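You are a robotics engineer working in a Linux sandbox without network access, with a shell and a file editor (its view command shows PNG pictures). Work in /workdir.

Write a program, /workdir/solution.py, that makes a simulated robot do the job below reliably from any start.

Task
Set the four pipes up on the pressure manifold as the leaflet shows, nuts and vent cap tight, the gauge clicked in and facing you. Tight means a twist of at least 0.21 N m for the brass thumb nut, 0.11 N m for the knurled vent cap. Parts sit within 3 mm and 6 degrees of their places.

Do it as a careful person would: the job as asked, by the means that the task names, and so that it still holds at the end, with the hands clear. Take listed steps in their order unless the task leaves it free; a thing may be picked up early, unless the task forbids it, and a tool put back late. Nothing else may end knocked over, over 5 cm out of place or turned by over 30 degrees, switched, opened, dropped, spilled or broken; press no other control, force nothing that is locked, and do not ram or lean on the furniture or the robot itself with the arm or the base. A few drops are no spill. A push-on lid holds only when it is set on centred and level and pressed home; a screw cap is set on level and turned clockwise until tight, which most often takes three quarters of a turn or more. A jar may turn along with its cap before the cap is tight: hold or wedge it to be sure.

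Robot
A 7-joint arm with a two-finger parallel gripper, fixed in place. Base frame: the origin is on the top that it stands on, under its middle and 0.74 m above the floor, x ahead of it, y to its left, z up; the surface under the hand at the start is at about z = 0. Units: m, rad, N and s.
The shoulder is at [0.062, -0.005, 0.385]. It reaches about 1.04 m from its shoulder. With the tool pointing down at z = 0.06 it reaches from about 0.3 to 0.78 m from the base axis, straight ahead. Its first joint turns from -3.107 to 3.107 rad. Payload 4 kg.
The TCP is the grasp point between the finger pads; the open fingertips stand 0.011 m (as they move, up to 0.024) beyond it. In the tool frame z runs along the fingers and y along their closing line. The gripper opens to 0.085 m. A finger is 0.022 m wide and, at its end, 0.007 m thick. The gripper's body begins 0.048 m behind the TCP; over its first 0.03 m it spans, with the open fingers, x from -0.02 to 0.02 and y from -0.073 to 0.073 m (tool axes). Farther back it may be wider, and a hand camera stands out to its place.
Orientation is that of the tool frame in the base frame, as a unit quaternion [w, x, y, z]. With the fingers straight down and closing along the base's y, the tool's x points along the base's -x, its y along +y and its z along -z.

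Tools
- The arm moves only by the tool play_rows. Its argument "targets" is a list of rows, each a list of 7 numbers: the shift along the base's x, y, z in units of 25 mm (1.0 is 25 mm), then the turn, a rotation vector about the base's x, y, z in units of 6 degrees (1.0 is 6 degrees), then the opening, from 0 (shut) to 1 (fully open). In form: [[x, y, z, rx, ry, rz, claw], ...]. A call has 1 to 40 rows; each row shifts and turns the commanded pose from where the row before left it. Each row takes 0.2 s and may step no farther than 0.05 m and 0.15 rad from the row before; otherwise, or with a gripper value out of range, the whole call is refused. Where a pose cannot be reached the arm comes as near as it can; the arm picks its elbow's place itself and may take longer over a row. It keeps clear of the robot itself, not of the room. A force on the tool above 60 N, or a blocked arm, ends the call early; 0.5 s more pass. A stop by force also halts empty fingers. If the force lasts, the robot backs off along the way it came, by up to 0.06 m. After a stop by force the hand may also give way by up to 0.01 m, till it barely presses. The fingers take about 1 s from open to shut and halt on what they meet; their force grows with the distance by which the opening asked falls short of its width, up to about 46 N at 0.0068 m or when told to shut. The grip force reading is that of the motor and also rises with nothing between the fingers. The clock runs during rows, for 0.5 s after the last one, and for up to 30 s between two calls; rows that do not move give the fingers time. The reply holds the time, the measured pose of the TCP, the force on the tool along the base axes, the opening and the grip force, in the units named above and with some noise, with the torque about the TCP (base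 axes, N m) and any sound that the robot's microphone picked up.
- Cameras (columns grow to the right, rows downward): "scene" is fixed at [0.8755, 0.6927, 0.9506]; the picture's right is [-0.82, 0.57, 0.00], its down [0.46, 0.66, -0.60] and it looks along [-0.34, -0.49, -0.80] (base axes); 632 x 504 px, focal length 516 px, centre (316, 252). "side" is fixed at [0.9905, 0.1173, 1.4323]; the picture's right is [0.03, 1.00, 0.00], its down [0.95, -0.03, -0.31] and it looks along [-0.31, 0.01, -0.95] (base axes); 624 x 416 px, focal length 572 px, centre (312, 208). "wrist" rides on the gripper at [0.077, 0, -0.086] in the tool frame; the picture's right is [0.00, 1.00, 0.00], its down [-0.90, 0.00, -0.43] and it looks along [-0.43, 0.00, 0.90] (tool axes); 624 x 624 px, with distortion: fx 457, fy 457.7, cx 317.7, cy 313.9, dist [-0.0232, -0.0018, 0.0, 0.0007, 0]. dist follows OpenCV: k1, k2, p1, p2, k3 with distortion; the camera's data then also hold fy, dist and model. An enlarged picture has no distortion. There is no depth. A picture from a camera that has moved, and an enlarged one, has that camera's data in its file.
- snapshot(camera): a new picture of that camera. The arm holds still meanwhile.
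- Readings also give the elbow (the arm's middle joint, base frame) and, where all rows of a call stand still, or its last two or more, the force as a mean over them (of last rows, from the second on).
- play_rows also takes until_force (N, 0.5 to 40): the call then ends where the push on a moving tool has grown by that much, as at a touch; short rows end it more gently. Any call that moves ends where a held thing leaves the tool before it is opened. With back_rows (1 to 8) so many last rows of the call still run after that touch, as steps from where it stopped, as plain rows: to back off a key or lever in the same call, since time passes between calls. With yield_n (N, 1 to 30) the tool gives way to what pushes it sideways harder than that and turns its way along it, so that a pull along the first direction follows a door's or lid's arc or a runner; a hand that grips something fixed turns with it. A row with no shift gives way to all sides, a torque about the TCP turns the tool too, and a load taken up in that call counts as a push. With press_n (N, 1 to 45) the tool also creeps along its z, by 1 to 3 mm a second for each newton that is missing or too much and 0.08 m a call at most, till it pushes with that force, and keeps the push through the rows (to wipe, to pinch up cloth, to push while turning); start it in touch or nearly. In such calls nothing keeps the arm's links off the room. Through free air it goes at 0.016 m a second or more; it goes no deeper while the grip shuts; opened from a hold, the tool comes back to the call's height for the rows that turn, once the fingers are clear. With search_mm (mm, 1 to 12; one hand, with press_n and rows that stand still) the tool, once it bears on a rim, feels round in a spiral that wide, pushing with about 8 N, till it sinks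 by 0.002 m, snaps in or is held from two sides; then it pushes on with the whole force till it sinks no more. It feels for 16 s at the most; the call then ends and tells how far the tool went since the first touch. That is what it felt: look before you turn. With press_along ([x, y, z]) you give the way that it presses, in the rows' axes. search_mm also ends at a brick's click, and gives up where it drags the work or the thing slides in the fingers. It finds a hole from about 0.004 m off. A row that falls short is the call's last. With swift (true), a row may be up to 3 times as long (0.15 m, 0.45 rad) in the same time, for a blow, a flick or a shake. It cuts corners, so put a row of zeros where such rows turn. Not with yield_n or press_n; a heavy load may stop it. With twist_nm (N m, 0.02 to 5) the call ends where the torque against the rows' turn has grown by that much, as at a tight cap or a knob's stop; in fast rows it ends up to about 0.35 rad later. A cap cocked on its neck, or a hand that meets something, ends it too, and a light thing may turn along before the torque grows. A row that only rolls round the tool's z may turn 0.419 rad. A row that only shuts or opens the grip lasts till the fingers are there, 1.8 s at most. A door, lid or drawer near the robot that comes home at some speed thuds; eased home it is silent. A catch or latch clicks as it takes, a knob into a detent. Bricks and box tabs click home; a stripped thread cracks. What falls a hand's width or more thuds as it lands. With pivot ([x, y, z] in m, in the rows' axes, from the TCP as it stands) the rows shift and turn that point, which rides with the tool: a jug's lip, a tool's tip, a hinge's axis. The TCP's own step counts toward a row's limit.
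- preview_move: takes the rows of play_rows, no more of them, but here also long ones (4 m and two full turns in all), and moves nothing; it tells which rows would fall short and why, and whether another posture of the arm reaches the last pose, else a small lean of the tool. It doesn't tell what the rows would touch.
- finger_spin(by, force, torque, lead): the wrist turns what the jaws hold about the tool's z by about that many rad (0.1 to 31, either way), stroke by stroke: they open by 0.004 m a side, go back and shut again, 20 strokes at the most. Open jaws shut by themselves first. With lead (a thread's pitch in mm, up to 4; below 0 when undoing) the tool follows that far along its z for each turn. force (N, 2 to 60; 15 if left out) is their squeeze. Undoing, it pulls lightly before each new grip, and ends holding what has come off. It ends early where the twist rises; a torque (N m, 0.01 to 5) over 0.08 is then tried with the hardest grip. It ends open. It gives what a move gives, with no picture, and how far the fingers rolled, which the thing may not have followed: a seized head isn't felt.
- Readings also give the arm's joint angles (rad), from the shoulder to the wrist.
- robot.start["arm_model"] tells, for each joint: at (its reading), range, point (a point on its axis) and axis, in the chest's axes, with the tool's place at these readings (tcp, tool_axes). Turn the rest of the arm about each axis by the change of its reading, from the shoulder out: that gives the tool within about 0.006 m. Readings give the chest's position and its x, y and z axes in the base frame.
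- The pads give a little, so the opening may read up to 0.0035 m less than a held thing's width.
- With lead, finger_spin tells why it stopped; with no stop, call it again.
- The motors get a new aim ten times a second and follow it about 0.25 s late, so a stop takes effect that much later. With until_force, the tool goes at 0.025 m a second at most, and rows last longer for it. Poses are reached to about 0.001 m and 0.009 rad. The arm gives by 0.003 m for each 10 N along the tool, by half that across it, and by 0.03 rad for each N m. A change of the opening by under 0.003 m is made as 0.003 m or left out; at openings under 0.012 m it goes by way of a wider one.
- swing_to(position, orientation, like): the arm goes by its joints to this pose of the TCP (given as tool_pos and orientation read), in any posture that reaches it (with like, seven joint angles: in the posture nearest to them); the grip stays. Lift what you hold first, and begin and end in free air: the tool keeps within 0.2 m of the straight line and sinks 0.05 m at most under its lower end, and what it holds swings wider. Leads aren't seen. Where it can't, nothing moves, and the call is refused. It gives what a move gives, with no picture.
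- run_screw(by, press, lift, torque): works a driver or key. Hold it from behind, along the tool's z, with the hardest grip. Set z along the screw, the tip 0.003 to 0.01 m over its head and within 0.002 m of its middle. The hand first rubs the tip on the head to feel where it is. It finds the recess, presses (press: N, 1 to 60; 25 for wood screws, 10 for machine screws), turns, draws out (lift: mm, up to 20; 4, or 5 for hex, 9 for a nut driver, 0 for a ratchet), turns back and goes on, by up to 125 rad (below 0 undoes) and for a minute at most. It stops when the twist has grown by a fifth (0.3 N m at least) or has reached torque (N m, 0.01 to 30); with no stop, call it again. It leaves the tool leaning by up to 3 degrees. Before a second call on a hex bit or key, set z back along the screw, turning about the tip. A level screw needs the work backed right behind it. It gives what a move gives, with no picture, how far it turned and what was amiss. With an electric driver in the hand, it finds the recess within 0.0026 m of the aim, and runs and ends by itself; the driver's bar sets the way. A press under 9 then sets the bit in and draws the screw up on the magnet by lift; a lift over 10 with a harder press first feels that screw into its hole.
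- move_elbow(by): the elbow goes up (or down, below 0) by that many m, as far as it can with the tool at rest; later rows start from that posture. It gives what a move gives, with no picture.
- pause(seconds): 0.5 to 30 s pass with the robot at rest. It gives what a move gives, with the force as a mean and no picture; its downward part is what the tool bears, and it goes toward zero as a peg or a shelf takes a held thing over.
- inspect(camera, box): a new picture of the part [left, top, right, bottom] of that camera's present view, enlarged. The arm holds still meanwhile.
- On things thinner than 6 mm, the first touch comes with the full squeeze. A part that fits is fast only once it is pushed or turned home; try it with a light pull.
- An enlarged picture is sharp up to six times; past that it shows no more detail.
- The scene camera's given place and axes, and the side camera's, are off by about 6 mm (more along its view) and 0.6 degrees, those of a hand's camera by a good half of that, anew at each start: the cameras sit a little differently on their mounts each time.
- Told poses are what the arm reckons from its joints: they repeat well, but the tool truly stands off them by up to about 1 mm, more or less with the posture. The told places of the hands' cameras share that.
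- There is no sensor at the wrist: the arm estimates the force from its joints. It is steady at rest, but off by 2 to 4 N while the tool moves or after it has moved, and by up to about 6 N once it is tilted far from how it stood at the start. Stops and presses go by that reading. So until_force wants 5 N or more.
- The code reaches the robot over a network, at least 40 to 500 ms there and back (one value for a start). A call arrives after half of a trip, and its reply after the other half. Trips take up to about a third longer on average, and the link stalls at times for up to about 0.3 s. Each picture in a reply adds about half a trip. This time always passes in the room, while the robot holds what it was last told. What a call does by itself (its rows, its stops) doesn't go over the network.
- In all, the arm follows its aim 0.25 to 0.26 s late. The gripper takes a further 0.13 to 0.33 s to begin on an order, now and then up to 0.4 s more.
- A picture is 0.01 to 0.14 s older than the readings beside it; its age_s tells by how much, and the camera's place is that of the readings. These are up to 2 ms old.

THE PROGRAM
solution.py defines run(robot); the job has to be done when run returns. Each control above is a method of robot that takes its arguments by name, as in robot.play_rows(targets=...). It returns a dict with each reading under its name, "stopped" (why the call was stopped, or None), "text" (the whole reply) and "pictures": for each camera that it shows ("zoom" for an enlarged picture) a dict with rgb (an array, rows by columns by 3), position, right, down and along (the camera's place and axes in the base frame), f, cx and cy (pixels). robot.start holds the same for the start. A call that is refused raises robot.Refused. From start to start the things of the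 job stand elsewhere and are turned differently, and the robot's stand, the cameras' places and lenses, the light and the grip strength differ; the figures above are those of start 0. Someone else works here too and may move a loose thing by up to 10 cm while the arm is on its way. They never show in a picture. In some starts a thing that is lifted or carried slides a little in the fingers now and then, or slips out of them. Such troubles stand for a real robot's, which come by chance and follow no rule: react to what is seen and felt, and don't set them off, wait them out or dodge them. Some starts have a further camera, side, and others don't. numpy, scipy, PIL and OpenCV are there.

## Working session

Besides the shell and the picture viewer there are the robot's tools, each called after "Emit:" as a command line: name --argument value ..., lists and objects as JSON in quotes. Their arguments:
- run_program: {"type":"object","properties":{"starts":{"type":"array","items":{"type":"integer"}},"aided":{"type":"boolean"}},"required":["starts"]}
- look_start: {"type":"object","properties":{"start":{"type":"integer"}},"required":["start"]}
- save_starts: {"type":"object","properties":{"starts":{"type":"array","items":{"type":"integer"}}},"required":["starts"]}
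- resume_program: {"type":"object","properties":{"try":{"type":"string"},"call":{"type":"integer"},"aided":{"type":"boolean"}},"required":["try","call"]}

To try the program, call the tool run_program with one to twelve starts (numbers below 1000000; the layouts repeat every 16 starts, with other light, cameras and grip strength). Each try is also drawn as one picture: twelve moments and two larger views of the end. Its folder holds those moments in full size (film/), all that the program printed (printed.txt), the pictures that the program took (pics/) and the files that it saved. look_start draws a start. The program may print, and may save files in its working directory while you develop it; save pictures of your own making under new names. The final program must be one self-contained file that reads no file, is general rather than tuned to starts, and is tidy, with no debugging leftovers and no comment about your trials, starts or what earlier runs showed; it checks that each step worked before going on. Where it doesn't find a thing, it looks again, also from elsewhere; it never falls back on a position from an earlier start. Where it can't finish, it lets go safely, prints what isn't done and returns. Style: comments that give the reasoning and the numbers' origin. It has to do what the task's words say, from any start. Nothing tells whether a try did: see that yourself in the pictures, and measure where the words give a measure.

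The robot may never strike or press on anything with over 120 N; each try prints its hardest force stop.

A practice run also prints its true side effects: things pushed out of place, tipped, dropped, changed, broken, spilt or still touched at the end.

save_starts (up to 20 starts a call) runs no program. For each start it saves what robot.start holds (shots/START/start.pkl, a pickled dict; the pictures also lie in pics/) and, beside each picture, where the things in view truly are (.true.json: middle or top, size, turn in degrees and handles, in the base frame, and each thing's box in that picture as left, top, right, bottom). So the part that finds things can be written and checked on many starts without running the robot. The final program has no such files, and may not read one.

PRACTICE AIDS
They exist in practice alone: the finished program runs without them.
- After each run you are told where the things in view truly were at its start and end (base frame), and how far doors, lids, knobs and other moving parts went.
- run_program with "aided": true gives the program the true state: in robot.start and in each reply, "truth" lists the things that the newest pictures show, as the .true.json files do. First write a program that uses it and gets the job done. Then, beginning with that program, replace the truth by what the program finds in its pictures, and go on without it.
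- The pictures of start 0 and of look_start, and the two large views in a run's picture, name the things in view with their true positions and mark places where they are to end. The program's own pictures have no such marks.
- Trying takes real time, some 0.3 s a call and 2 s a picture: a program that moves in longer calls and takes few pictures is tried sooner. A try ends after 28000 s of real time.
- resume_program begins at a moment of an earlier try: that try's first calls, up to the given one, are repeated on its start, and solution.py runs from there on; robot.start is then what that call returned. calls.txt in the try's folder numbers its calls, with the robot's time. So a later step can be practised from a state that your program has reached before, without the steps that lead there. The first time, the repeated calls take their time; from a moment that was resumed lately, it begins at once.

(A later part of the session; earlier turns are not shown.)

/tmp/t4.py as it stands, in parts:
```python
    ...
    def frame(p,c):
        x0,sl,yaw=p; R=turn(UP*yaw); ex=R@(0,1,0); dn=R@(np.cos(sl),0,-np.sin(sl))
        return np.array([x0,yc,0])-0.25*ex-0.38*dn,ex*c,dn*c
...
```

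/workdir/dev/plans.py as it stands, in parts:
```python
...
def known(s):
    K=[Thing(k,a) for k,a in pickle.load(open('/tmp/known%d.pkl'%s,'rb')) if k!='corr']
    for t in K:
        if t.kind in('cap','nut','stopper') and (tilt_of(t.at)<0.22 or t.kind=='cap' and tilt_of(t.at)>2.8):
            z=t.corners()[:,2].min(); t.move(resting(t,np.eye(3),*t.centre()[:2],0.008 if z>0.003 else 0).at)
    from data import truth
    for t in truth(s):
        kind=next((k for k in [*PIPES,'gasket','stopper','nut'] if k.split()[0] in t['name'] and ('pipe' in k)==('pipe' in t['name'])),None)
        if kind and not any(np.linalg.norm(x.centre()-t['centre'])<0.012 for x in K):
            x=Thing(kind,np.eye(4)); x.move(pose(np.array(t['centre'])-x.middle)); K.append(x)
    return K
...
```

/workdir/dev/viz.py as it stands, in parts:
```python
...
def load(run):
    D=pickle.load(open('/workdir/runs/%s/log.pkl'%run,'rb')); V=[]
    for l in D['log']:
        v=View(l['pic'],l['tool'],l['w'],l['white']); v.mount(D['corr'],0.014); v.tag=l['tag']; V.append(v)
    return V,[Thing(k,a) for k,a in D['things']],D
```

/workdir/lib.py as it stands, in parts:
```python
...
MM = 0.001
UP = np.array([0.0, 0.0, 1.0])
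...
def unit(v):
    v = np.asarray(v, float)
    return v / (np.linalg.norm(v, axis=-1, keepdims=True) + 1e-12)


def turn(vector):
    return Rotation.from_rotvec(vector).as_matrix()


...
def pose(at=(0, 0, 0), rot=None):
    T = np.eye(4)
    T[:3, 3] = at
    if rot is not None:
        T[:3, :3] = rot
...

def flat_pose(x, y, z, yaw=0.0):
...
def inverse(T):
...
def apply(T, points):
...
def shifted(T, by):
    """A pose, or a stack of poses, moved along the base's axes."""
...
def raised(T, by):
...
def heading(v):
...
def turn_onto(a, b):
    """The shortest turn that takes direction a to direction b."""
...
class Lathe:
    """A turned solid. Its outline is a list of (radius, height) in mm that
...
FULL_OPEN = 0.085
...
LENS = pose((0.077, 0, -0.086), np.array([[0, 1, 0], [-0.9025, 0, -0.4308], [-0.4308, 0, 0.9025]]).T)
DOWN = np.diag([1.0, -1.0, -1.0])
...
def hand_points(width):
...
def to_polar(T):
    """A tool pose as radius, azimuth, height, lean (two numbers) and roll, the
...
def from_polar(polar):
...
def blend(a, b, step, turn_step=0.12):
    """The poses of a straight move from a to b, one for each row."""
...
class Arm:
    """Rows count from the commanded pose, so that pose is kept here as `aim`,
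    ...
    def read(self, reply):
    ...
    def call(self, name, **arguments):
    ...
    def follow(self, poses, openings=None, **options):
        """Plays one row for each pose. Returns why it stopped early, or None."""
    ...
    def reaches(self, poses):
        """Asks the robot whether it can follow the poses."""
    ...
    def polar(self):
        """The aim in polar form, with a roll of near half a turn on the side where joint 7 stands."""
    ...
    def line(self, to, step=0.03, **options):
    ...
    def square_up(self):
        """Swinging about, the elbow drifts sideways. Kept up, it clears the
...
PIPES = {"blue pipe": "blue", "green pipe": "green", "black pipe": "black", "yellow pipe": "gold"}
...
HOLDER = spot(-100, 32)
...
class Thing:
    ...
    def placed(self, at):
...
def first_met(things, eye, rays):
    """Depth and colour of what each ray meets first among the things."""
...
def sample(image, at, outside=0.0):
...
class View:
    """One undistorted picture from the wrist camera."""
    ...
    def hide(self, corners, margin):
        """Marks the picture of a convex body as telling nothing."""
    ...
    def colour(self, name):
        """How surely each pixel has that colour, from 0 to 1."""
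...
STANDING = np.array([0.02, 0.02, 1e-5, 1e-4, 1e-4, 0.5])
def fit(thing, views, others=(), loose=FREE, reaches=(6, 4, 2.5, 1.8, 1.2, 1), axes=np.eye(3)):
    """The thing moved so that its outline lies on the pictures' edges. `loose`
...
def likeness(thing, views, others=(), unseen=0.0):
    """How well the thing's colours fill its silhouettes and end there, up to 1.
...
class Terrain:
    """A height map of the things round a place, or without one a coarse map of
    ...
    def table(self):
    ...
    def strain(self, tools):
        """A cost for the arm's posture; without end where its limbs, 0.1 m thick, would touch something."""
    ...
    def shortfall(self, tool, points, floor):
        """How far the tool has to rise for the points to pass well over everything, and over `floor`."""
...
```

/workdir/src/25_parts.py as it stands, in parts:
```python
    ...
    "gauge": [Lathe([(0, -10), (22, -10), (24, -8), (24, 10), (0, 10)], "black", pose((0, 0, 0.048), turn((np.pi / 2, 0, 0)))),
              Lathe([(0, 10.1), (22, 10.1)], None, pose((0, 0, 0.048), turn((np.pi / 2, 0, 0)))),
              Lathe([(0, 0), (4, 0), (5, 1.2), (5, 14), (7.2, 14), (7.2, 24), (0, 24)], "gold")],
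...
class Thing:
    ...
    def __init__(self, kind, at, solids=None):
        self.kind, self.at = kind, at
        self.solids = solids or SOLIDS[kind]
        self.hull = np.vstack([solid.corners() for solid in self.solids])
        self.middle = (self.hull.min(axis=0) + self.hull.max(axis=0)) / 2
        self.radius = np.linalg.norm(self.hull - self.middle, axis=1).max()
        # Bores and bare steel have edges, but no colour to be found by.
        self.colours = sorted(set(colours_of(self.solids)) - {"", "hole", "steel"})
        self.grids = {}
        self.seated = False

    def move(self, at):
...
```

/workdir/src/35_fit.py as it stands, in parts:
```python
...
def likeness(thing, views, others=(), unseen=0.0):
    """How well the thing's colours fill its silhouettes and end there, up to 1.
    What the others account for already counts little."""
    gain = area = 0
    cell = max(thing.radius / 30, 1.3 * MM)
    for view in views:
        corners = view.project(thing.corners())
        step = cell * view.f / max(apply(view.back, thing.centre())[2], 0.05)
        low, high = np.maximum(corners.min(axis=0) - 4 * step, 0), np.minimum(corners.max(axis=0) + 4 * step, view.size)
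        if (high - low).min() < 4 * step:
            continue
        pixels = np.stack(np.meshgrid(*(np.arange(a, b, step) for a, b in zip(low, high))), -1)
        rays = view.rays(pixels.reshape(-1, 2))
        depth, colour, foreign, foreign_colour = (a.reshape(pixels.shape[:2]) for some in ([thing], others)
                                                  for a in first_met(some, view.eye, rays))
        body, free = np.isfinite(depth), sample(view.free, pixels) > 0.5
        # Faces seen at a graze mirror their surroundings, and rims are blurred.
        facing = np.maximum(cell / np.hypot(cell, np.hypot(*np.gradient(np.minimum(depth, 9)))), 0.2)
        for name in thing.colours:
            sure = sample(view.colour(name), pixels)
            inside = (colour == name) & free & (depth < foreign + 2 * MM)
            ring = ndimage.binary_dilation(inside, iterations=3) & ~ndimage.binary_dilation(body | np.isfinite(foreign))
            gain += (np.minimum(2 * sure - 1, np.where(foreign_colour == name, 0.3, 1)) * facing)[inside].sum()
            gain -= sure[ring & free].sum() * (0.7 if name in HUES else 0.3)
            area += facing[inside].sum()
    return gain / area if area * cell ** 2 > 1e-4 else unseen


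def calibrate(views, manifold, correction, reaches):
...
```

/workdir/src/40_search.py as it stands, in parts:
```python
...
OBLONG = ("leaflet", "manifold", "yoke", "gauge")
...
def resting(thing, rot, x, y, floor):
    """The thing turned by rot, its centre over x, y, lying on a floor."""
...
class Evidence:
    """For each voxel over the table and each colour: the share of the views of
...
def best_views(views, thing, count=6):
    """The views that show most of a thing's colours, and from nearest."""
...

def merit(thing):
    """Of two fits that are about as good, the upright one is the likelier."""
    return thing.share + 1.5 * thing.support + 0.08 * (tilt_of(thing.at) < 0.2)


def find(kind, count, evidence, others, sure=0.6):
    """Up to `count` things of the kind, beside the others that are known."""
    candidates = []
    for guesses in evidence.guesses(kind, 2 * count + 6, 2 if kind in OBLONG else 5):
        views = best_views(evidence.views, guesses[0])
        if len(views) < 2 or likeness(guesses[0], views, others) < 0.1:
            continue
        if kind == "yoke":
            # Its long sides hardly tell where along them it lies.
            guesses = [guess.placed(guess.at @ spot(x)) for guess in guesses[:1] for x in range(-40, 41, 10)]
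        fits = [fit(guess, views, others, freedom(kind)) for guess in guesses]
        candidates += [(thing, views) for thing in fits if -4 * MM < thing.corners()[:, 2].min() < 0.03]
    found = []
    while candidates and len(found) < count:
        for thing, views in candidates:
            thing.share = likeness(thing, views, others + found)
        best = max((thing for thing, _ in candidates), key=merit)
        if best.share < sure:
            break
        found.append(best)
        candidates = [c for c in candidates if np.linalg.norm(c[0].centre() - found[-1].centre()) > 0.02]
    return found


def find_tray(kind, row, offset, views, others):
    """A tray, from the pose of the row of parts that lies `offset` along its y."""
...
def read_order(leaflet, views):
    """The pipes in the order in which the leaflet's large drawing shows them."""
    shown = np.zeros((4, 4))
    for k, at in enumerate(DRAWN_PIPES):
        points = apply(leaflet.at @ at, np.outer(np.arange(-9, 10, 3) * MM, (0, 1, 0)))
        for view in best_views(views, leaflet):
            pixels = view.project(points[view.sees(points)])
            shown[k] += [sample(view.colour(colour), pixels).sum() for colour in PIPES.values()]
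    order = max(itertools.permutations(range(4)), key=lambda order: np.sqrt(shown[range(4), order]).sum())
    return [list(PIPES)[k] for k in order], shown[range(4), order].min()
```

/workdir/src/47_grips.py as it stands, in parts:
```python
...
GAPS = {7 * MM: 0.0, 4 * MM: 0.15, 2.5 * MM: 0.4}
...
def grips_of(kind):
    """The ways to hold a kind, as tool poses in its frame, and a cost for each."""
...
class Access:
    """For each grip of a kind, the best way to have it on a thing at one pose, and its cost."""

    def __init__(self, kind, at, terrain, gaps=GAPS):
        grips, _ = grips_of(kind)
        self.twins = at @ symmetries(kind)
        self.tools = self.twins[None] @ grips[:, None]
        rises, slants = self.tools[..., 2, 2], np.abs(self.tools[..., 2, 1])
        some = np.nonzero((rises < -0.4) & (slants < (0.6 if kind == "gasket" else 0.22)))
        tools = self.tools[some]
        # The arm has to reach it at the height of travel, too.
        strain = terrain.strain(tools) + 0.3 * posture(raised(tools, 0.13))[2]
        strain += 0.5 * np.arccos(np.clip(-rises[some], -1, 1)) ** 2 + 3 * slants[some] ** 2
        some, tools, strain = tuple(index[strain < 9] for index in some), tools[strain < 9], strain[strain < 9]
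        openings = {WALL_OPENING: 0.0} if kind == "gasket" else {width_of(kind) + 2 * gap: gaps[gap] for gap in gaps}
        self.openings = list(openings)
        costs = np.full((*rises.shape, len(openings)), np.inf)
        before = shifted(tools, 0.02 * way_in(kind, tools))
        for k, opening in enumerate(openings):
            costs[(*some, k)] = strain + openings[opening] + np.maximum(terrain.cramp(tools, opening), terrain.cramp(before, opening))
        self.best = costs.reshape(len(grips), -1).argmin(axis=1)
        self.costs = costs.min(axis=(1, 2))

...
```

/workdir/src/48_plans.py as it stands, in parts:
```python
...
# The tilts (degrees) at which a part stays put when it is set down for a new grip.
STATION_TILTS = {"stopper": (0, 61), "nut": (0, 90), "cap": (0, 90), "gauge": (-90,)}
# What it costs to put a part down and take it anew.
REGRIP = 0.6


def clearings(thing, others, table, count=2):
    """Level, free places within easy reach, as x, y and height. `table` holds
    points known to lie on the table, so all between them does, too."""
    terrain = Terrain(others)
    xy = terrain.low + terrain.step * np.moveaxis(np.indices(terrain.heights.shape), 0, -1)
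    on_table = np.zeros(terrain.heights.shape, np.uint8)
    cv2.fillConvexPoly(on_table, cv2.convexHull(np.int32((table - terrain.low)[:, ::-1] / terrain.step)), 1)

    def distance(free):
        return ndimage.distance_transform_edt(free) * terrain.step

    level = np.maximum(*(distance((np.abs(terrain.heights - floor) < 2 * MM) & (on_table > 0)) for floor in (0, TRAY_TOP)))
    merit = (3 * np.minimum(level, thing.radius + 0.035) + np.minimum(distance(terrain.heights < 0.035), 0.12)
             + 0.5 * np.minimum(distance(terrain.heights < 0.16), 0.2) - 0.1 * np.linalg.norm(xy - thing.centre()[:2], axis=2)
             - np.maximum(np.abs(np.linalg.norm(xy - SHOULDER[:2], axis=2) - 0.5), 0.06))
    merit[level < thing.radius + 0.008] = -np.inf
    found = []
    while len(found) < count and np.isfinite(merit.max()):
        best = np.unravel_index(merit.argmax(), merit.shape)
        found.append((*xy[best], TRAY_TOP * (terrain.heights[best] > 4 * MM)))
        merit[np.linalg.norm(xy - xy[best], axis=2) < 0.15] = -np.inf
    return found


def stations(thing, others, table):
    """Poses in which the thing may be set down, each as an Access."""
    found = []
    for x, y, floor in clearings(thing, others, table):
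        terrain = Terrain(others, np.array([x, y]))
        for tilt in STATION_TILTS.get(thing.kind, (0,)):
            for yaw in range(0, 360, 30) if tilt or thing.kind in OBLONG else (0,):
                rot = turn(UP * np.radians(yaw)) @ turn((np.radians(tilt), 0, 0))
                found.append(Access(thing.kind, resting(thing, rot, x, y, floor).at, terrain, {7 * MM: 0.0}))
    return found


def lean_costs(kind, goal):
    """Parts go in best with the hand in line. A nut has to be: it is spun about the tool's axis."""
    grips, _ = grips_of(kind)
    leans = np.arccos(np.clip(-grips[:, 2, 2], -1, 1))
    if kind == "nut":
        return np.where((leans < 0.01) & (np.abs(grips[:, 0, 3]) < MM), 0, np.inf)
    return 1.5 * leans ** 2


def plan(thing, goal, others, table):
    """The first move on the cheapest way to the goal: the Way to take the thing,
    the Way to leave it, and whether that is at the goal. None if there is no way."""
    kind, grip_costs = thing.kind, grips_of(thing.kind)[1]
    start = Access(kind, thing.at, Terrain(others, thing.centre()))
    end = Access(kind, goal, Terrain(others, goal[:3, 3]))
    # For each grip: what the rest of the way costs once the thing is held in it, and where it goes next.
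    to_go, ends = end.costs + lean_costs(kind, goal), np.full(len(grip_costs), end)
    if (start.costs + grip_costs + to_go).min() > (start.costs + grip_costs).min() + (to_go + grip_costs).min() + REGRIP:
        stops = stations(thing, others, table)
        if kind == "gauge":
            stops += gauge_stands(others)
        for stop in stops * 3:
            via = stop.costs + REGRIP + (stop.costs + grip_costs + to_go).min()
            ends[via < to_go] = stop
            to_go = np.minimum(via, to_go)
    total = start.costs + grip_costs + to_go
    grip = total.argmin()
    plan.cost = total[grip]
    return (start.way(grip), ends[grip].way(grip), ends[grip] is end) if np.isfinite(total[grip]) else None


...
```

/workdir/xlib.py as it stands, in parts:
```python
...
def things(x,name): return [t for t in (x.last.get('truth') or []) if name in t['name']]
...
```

```bash
cd /workdir && python3 - <<'E'
p='src/48_plans.py'; s=open(p).read()
s=s.replace('"gauge": (-90,)}','"gauge": (90,)}')
open(p,'w').write(s)
p='src/47_grips.py'; s=open(p).read()
s=s.replace('(slants < (0.6 if kind == "gasket" else 0.22))','(slants < 0.52)').replace('shifted(tools, 0.02 * way_in','shifted(tools, 0.03 * way_in')
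open(p,'w').write(s)
p='src/25_parts.py'; s=open(p).read()
s=s.replace('Lathe([(0, 10.1), (22, 10.1)], None,','Lathe([(0, 10.1), (22, 10.1)], "dial",')
s=s.replace('- {"", "hole", "steel"})','- {"", "hole", "steel", "dial"})').replace("# Bores and bare steel have edges","# Bores, bare steel and the dial have edges")
open(p,'w').write(s)
p='src/35_fit.py'; s=open(p).read()
s=s.replace('''            area += facing[inside].sum()
''','''            area += facing[inside].sum()
        if thing.kind == "gauge":
            gain -= (sample(view.colour("black"), pixels) * facing)[(colour == "dial") & free & (depth < foreign)].sum() / 2
''')
open(p,'w').write(s)
p='dev/plans.py'; s=open(p).read()
s=s.replace("    from data import truth\n","""    for t in K:
        if t.kind=='gauge' and t.at[2,1]<0: t.move(t.at@flat_pose(0,0,0,np.pi))
    from data import truth
""")
open(p,'w').write(s)
E
python3 build.py dev/survey1.py; export OMP_NUM_THREADS=1 OPENBLAS_NUM_THREADS=1;  (python3 dev/plans.py 0 1 2 3 4 5 6 7 > /tmp/a.txt 2>&1 &) ; timeout 560 python3 dev/plans.py 8 9 10 11 12 13 14 15 > /tmp/b.txt 2>&1; sleep 10; cat /tmp/a.txt /tmp/b.txt | sed 's/ cap(15>15)0\..//; s/ yoke([0-9]>0)0\..//; s/ [a-z]*(15>15)0\..//g'
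```

```text
0: yellow(30>60@0)(0>0)1.5 nut(15>15@0)(0>0)0.8 gauge(15>15@90)(30>60@0)(0>0)2.5 28s
1: gauge(11>15@90)(30>60@0)(0>0)2.8 22s
2: green(45>45@0)(0>0)1.3 stopper(30>30)0.8 stopper(36>59@61)(46>15)3.7 gauge(30>60@0)(0>0)2.1 23s
3: blue(45>45@0)(0>0)1.5 green(45>45@0)(0>0)1.2 yellow(30>30)0.9 nut(17>30@0)(0>0)1.0 gauge(37>47@0)(0>0)1.9 22s
4: blue(1>0)0.1 stopper(34>44@61)(46>15)1.8 gauge(29>30@90)(30>60@0)(0>0)2.7 23s
5: green(45>45@0)(0>0)1.3 black(61>30)1.3 stopper(30>30)1.2 nut(15>15@0)(0>0)0.9 gauge(30>61@0)(0>0)2.1 23s
6: stopper(30>30)1.1 gauge(41>60@0)(15>15)2.4 18s
7: stopper(16>45@0)(0>0)1.0 gauge(0>0@90)(45>45@0)(0>0)2.1 22s
8: nut(15>15@0)(0>0)0.9 gauge(45>47@0)(0>0)2.0 24s
9: gauge(1>0@90)(30>60@0)(0>0)2.2 23s
10: gauge(18>15@90)(45>45@0)(0>0)2.7 21s
11: yellow(45>45@0)(0>0)1.6 nut(15>15@0)(0>0)0.7 gauge(22>60@0)(0>0)1.7 24s
12: nut(15>15@0)(0>0)0.8 nut(30>30@0)(0>0)0.9 gauge(30>60@0)(0>0)1.7 26s
13: nut(5>45@0)(0>0)1.2 gauge(32>60@0)(0>0)1.7 22s
14: nut(26>60@0)(0>0)1.6 gauge(21>60@0)(0>0)1.7 19s
15: nut(15>15@0)(0>0)0.8 gauge(15>15@90)(45>45@0)(0>0)2.2 21s
```

```bash
cd /workdir && python3 - <<'E'
import sys; sys.path[:0]=['/workdir','/workdir/dev']
from viz import *
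for run in ['025_start4','026_start0','026_start2','026_start13']:
    V,K,D=load(run)
    W=np.array([v.white for v in V if v.f<500 and v.tag=='survey']); W2=np.array([v.white for v in V if v.f<500 and v.tag!='survey'])
    print(run,len(W),np.percentile(W[:,1],[0,25,50,75,100]),np.percentile(W2[:,1],[0,25,50,75,100]),np.round(np.std(W[:,0]/W[:,1]),3),np.round(np.std(W2[:,0]/W2[:,1]),3),V[0].f,V[0].size)
import pickle
for s in range(16):
    st=pickle.load(open('shots/%d/start.pkl'%s,'rb')); p=st['pictures']['wrist']; print(p['rgb'].shape[:2],round(p['f']),end=' ')
print(st.keys())
E
cat runs/026_start0/calls.txt | tail -4; ls -la runs/026_start0 | head -20
```

```text
025_start4 32 [181.   196.75 207.   216.25 232.  ] [178.   192.25 196.   201.75 222.  ] 0.005 0.004 445.7 [624 624]
026_start0 32 [147.   162.75 169.5  176.   189.  ] [153.   156.75 165.   170.75 185.  ] 0.003 0.004 445.7 [624 624]
026_start2 32 [133.   157.75 165.   171.25 194.  ] [143.  160.  166.5 174.5 198. ] 0.006 0.004 445.7 [624 624]
026_start13 32 [195.  209.5 215.  226.5 243. ] [191.   205.25 211.   215.75 242.  ] 0.002 0.002 445.7 [624 624]
(624, 624) 457 (624, 624) 457 (624, 624) 457 (624, 624) 457 (624, 624) 457 (624, 624) 457 (624, 624) 457 (624, 624) 457 (624, 624) 457 (624, 624) 457 (624, 624) 457 (624, 624) 457 (624, 624) 457 (624, 624) 457 (624, 624) 457 (624, 624) 457 dict_keys(['stopped', 'text', 'clock', 'tool_pos', 'orientation', 'force', 'wrist_torque', 'grip_width', 'gripper_force', 'joint angles', 'elbow', 'chest position', 'chest axes', 'pictures', 'arm_model'])
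252 280.9 s preview_move
253 284.3 s play_rows
254 284.4 s inspect
255 284.6 s inspect
total 115448
drwxr-xr-x  4 agent agent      4096 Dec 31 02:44 .
drwxr-xr-x 47 agent agent      4096 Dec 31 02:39 ..
-rw-r--r--  1 agent agent      5418 Jan  1  1970 calls.txt
drwxr-xr-x  2 agent agent      4096 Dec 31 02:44 film
-rw-r--r--  1 agent agent   1246293 Jan  1  1970 film.png
-rw-r--r--  1 agent agent 116870557 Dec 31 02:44 log.pkl
drwxr-xr-x  2 agent agent     12288 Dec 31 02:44 pics
-rw-r--r--  1 agent agent       753 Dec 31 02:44 printed.txt
-rw-r--r--  1 agent agent     56293 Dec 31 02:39 solution.py
```

```bash
cd /workdir && df -h . | tail -1; du -sh runs; ls runs/026_start0/pics | head -8; ls runs/026_start0/pics | wc -l; cat runs/026_start0/pics/$(ls runs/026_start0/pics | grep zoom.json | head -1); du -sh runs/026_start0/pics
```

```text
/dev/vda        252G  3.1G   79G   4% /
1.7G	runs
000_scene.json
000_scene.png
000_side.json
000_side.png
000_wrist.json
000_wrist.png
007_zoom.json
007_zoom.png
206
{"position": [0.0601, -0.4924, 0.4625], "right": [-1.0, -0.0023, 0.0008], "down": [-0.0021, 0.9815, 0.1919], "along": [-0.0012, 0.1919, -0.9815], "f": 445.7, "cx": 318.4, "cy": 313.9, "age_s": 0.085}42M	runs/026_start0/pics
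```

```bash
cd /workdir && python3 - <<'E'
p='src/47_grips.py'; s=open(p).read()
s=s.replace('''    def __init__(self, kind, at, terrain, gaps=GAPS):
        grips, _ = grips_of(kind)
''','''    def __init__(self, kind, grips, at, terrain, gaps=GAPS):
''')
open(p,'w').write(s)
p='src/48_plans.py'; s=open(p).read()
s=s.replace('def stations(thing, others, table):','def stations(thing, grips, others, table):')
s=s.replace('Access(thing.kind, resting(thing, rot, x, y, floor).at, terrain, {7 * MM: 0.0})','Access(thing.kind, grips, resting(thing, rot, x, y, floor).at, terrain, WIDE_GAP)')
s=s.replace('''    return found


def lean_costs''','''    if thing.kind == "gauge":
        # It stands upright only in the holder on the tray, with its hexagon on the rim.
        for tray in (other for other in others if other.kind == "yoke tray"):
            terrain = Terrain(others, (tray.at @ HOLDER)[:3, 3])
            found += [Access("gauge", grips, tray.at @ HOLDER @ flat_pose(0, 0, 12 * MM, np.radians(yaw)), terrain, WIDE_GAP)
                      for yaw in range(0, 360, 30)]
    return found


def lean_costs''')
a=s.index('def lean_costs'); 
s=s[:a]+'''def plan(thing, goal, others, table):
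    """The first move on the cheapest way to the goal: the Way to take the thing,
    the Way to leave it, and whether that is at the goal. None if there is no way."""
    grips, grip_costs = grips_of(thing.kind)
    start = Access(thing.kind, grips, thing.at, Terrain(others, thing.centre()))
    end = Access(thing.kind, grips, goal, Terrain(others, goal[:3, 3]))
    # For each grip: what the rest of the way costs once the thing is held in it, and
    # where it goes next. A part goes into its place best with the hand in line with it.
    to_go = end.costs + 1.5 * np.arccos(np.clip(-grips[:, 2, 2], -1, 1)) ** 2
    ends = np.full(len(grips), end)
    if (start.costs + grip_costs + to_go).min() >= (start.costs + grip_costs).min() + (to_go + grip_costs).min() + REGRIP:
        for stop in stations(thing, grips, others, table) * 3:
            via = stop.costs + REGRIP + (stop.costs + grip_costs + to_go).min()
            ends[via < to_go] = stop
            to_go = np.minimum(via, to_go)
    total = start.costs + grip_costs + to_go
    grip = total.argmin()
    plan.cost = total[grip]
    return (start.way(grip), ends[grip].way(grip), ends[grip] is end) if np.isfinite(total[grip]) else None
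'''
s=s.replace('REGRIP = 0.6\n','REGRIP = 0.6\nWIDE_GAP = {7 * MM: 0.0}\n')
open(p,'w').write(s)
p='src/40_search.py'; s=open(p).read()
s=s.replace('''def merit(thing):''','''def merit(thing):''')
open(p,'w').write(s)
E
cat > src/50_bench.py <<'E'
# ---------------------------------------------------------------------------
# The bench: what is where, and getting about over it
# ---------------------------------------------------------------------------

PARTS = {"yoke": 1, "gauge": 1, **{pipe: 1 for pipe in PIPES}, "stopper": 4, "nut": 2, "gasket": 4, "cap": 1}
# The leaflet, the tallest thing, ends at 0.27 m.
SURVEY_HEIGHT = 0.36
# A pipe on a tray ends at 0.1 m; passing over that clears one that was moved unseen, too.
TRAVEL_FLOOR = 0.12
# The stages of a fit (mm) for a thing whose place is known to a millimetre or two.
FINE = (1.8, 1.2, 0.8, 0.6, 0.6)
# A force that surely is a touch: the arm's estimate is off by up to 6 N in motion.
BUMP = 12


class Trouble(Exception):
    """A step went wrong in a way that calls for a fresh look."""


class Bench:
    def __init__(self, robot):
        self.arm = Arm(robot)
        self.things = []
        self.held = None  # a Thing, posed in the tool's frame
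        self.table = None  # points known to lie on the table
        self.correction = np.eye(4)
        self.whole = View(robot.start["pictures"]["wrist"], self.arm.tool, self.arm.width)

    def all(self, kind):
        return [thing for thing in self.things if thing.kind == kind]

    def one(self, kind):
        return self.all(kind)[0]

    def without(self, *some):
        return [thing for thing in self.things if thing not in some]

    def in_hand(self):
        """The held thing, posed in the base frame."""
        return self.held.placed(self.arm.tool @ self.held.at)

    # -- Moving ---------------------------------------------------------------

    def route(self, to, floor):
        """Rows that swing the hand round to a pose, or to a point over it, rising over what is in the way."""
        a, b = self.arm.polar(), to_polar(to)
        stride = 0.025 if self.held else 0.04
        way = np.linalg.norm([b[0] - a[0], (b[1] - a[1]) * max(a[0], b[0]), b[2] - a[2]])
        turning = abs(b[1] - a[1] + b[5] - a[5]) + np.linalg.norm(b[3:5] - a[3:5])
        shares = np.linspace(0, 1, int(max(way / stride, turning / 0.125)) + 2)
        path = [from_polar(a + (b - a) * share) for share in shares]
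        terrain = Terrain(self.things)
        points = hand_points(round(self.arm.opening, 3))
        points = np.r_[points, self.held.corners()] if self.held else points
        rises = np.array([terrain.shortfall(tool, points, floor) for tool in path])
        # The arm cuts corners by about a row, so each rise holds for the next rows too.
        rises = np.maximum(ndimage.maximum_filter1d(rises, 3), 0)
        rises = (rises - 0.7 * stride * np.abs(np.subtract.outer(*[np.arange(len(path))] * 2))).max(axis=1)
        path = [raised(tool, rise) for tool, rise in zip(path, rises)]
        rows = blend(self.arm.aim, path[0], stride) + path[:1]
        for start, end in zip(path, path[1:]):
            rows += blend(start, end, 0.049, 0.14)
        return rows + path[-1:]

    def travel(self, to, opening=None, floor=TRAVEL_FLOOR):
        """Goes to a pose by way of free air, and feels its way down the last stretch."""
        rows = self.route(to, floor)
        if not self.arm.reaches(rows + [to]):
            self.arm.call("move_elbow", by=0.3)
            if not self.arm.reaches(rows + [to]):
                raise Trouble("the arm doesn't reach")
        # The fingers change their opening only once they have risen.
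        late = len(rows) - min(len(rows) // 2, 6)
        self.check(self.arm.follow(rows, [self.arm.opening] * late + [opening or self.arm.opening] * (len(rows) - late)))
        self.arm.square_up()
        if self.arm.aim[2, 3] - to[2, 3] > 5 * MM:
            self.check(self.arm.line(to, until_force=BUMP))

    @staticmethod
    def check(stopped):
        if stopped:
            raise Trouble(f"the arm stopped: {stopped}")

    # -- Taking pictures ------------------------------------------------------

    def snap(self, thing=None, margin=0.015):
        """The whole picture, or the part round a thing enlarged."""
        low, side = np.zeros(2), self.whole.size.min()
        if thing:
            local = apply(inverse(self.arm.tool @ LENS @ self.correction), thing.centre())
            # Enlarging gains nothing beyond six times.
            side = int(np.clip(2 * (thing.radius + margin) * self.whole.f / local[2], side / 6, side))
            low = np.clip(self.whole.centre + self.whole.f * local[:2] / local[2] - side / 2, 0, self.whole.size - side)
        reply = self.arm.call("inspect", camera="wrist", box=[int(v) for v in (*low, *(low + side))])
        view = View(reply["pictures"]["zoom"], self.arm.tool, self.arm.width, self.whole.white if thing else None)
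        if not thing:
            self.whole = view
        self.mount([view])
        return view

    def mount(self, views):
        """Applies the calibration, and masks the leaflet, whose drawings look like the parts."""
        for view in views:
            view.mount(self.correction, 0.014 if self.things else 0.03)
            for leaflet in self.all("leaflet"):
                view.hide(apply(leaflet.at, leaflet.solids[0].corners()), 0.01 * view.f)

    def viewpoints(self, thing, count, distance):
        """Tool poses that show the thing unhidden and from well apart, for little travel."""
        centre, tools = thing.centre(), []
        for slant, azimuth, roll, far in itertools.product(
                (0.15, 0.45, 0.7), np.radians(np.arange(0, 360, 30)), np.radians(np.arange(-90, 91, 30)), (1, 1.25, 1.6)):
            along = turn(UP * azimuth) @ turn((0, slant, 0)) @ -UP
            camera = turn_onto(LENS[:3, 2] * (1, -1, -1), turn(-UP * (azimuth + roll)) @ along)
            rot = turn(UP * (azimuth + roll)) @ camera @ DOWN
            tools.append(pose(centre - far * distance * along - rot @ LENS[:3, 3], rot))
        tools, terrain = np.array(tools), Terrain(self.things)
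        tools = tools[np.isfinite(terrain.strain(tools)) & (tools[:, 2, 2] < -0.6)]
        tools = tools[[terrain.shortfall(tool, hand_points(FULL_OPEN)[::3], TRAVEL_FLOOR) <= 0 for tool in tools]]
        if not len(tools):
            raise Trouble(f"there is no way to look at the {thing.kind}")
        eyes = tools[:, :3, :3] @ LENS[:3, 3] + tools[:, :3, 3]
        ways, spans = unit(eyes - centre), np.linalg.norm(eyes - centre, axis=1)
        corners = thing.corners()[::len(thing.hull) // 8 + 1]
        tall = [other for other in self.without(thing) if other.corners()[:, 2].max() > centre[2] + 0.01]
        hidden = np.mean([np.isfinite(first_met(tall, corner, unit(eyes - corner))[0]) for corner in corners], axis=0)
        polars = np.array([to_polar(tool) for tool in tools])
        costs = 2 * hidden + 4 * spans + 0.4 * np.arccos(-tools[:, 2, 2]) + 0.5 * (ways[:, 2] > 0.95) + terrain.strain(tools)
        chosen, roll = [], self.arm.polar()[5]
        for _ in range(count):
            apart = np.arccos(np.clip(ways @ ways[chosen].T, -1, 1)).min(axis=1, initial=0.7)
            chosen.append(np.argmin(costs + 0.1 * np.abs(polars[:, 5] - roll) - 3 * apart))
            roll = polars[chosen[-1], 5]
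        return tools[chosen]

    def views_of(self, thing, count=2, distance=0.25, zoom=True):
        """Whole pictures of the thing's place, and enlarged ones."""
        wide, close = [], []
        for tool in self.viewpoints(thing, count, distance):
            self.travel(tool, FULL_OPEN)
            wide.append(self.snap())
            if zoom:
                close.append(self.snap(thing))
        return wide, close

    def sweep(self, again=False):
        """Pictures nearly straight down, from two arcs round the robot. Leaning
        out by 0.445 rad sets the camera upright. A second sweep looks from elsewhere."""
        azimuths = np.arange(-97.5, 98, 15) if again else np.arange(-90, 91, 15)
        if self.arm.polar()[1] > 0:
            azimuths = azimuths[::-1]
        near, far = ((0.5, -0.1), (0.72, -0.6)) if again else ((0.44, -0.25), (0.66, -0.445))
        views = []
        for (radius, lean), azimuth in [(near, a) for a in azimuths] + [(far, a) for a in azimuths[::-1]]:
            self.travel(from_polar([radius, np.radians(azimuth), SURVEY_HEIGHT, 0, lean, 0]), FULL_OPEN, 0.3)
            views.append(self.snap())
        return views

    @staticmethod
    def evidence(views, centre=None):
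        if centre is not None:
            return Evidence(views, centre[:2] - 0.2, centre[:2] + 0.2)
        eyes = np.array([view.eye[:2] for view in views])
        return Evidence(views, eyes.min(axis=0) - 0.3, eyes.max(axis=0) + 0.3)

    # -- Knowing where things are -----------------------------------------------

    def survey(self):
        """Finds everything and calibrates the camera. Returns the pipes in the leaflet's order."""
        self.arm.line(raised(self.arm.aim, max(SURVEY_HEIGHT - self.arm.aim[2, 3], 0)))
        self.arm.square_up()
        views, order = [], None
        for again in (False, True):
            views += self.sweep(again)
            if not self.things:
                evidence = self.evidence(views)
                manifold = find("manifold", 1, evidence, [], 0.3)
                leaflet = find("leaflet", 1, evidence, manifold, 0.2)
                if not (manifold and leaflet):
                    continue
                self.things = manifold + leaflet
                self.calibrate(views)
                order = self.read_leaflet(views)
            self.mount(views)
            evidence = self.evidence(views)
            for kind, count in PARTS.items():
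                self.things += find(kind, count - len(self.all(kind)), evidence, self.things, 0.5)
            if all(len(self.all(kind)) == count for kind, count in PARTS.items()):
                break
        if not self.things:
            raise Trouble("the manifold or the leaflet is nowhere to be seen")
        self.find_trays(views)
        self.table = np.vstack([thing.corners()[:, :2] for thing in self.things])
        return order

    def calibrate(self, views):
        """Looks at the manifold with the hand rolled and leant in six ways."""
        manifold, near = self.one("manifold"), []
        terrain = Terrain(self.things)
        for roll, lean, height in ((-1.6, 0, 0.3), (-0.8, 0.2, 0.24), (0, -0.3, 0.22), (0.8, 0.2, 0.24), (1.6, 0, 0.3), (0, 0.1, 0.33)):
            tool = from_polar([*to_polar(manifold.at)[:2], height, 0, lean, roll])
            camera = tool @ LENS
            aimed = camera[:3, 3] + camera[:3, 2] * (0.03 - camera[2, 3]) / camera[2, 2]
            tool = shifted(tool, (manifold.at[:3, 3] - aimed) * (1, 1, 0))
            tool = raised(tool, max(terrain.shortfall(tool, hand_points(FULL_OPEN), 0), 0))
            if np.isfinite(terrain.strain(tool[None])[0]):
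                self.travel(tool)
                near.append(self.snap())
        fitted, self.correction = calibrate(near + best_views(views, manifold, 5), manifold, np.eye(4), (6, 4, 3, 2, 1.5, 1, 1, 0.7))
        manifold.move(fitted.at)

    def read_leaflet(self, views):
        for view in views:
            view.mount(self.correction)
        leaflet = self.one("leaflet")
        leaflet.move(fit(leaflet, best_views(views, leaflet), (), STANDING).at)
        return read_order(leaflet, views)

    def find_trays(self, views):
        """The trays are as grey as shadows are, so they are sought from what lies on their pegs."""
        gaskets = np.array([gasket.centre() for gasket in self.all("gasket") if gasket.centre()[2] > 0.015])
        if len(gaskets) > 1:
            row = flat_pose(*gaskets.mean(axis=0), heading(np.linalg.svd(gaskets - gaskets.mean(axis=0))[2][0]))
            self.things.append(find_tray("gasket tray", row, 75, views, self.things))
        for yoke in self.all("yoke"):
            self.things.append(find_tray("yoke tray", yoke.at, -65, views, self.things))

    def track(self, thing, views):
        """Follows the manifold or a tray, which may have been nudged. Returns the fit's support."""
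        others = self.without(thing) + ([self.in_hand()] if self.held else [])
        fitted = fit(thing, views, others, STANDING / (10, 10, 1, 1, 1, 30), FINE)
        self.shift(thing, fitted.at)
        return fitted.support

    def shift(self, thing, at):
        """What is seated on the manifold goes along with it."""
        change = at @ inverse(thing.at)
        for other in self.things:
            if other is thing or (other.seated and thing.kind == "manifold"):
                other.move(change @ other.at)

    def measure(self, thing, wide, close):
        """Fits a loose thing to close views. Returns whether it is there."""
        others = self.without(thing)
        guesses = [thing]
        if thing.kind in ("nut", "cap", "gauge"):
            # From afar these look much the same either way up.
            flip = pose(thing.middle) @ pose(rot=turn(np.pi * (UP if thing.kind == "gauge" else np.array([1, 0, 0]))))
            guesses.append(thing.placed(thing.at @ flip @ pose(-thing.middle)))
        for attempt in range(2):
            fits = [fit(fit(guess, wide, others), close, others, reaches=FINE) for guess in guesses]
            for each in fits:
                each.share = likeness(each, close, others)
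            best = max(fits, key=merit)
            if attempt or (best.support > 0.6 and best.share > 0.5):
                break
            guesses = fits + find(thing.kind, 1, self.evidence(wide, thing.centre()), others)
        there = best.support > 0.45 and best.share > 0.5
        if there:
            thing.move(best.at)
        return there

    def find_again(self, thing):
        """Looks for a thing round its last place, and failing that all over the table."""
        for search in (lambda: self.evidence(self.views_of(thing, 4, 0.36, False)[0], thing.centre()),
                       lambda: self.evidence(self.sweep()), lambda: self.evidence(self.sweep(True))):
            found = find(thing.kind, 1, search(), self.without(thing), 0.5)
            if found:
                return self.shift(thing, found[0].at)
        raise Trouble(f"the {thing.kind} is nowhere to be seen")

    def examine(self, thing):
        """Measures a loose thing from close by, and makes sure of its neighbours."""
        for _ in range(3):
            wide, close = self.views_of(thing)
            centre = thing.centre()
            for tray in self.all("gasket tray") + self.all("yoke tray"):
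                if np.linalg.norm(tray.centre() - centre) < 0.2:
                    self.track(tray, wide)
            there = self.measure(thing, wide, close)
            sharp = there and np.linalg.norm(thing.centre() - centre) < 0.015
            for other in self.without(thing):
                if other.kind in PARTS and not other.seated and np.linalg.norm(other.centre() - centre) < 0.15:
                    if likeness(other, wide, self.without(other), unseen=1) < 0.35:
                        self.find_again(other)
            if sharp:
                return
            if not there:
                self.find_again(thing)
        raise Trouble(f"the {thing.kind} can't be made out")
E
python3 - <<'E'
p='/workdir/src/40_search.py'; s=open(p).read()
s=s.replace("return [list(PIPES)[k] for k in order], shown[range(4), order].min()","return [list(PIPES)[k] for k in order]")
s=s.replace('''    candidates = []
    for guesses in evidence.guesses(kind, 2 * count + 6, 2 if kind in OBLONG else 5):''','''    candidates = []
    for guesses in evidence.guesses(kind, 2 * count + 6, 2 if kind in OBLONG else 5) if count else ():''')
open(p,'w').write(s)
E
```

```text
(no output)
```

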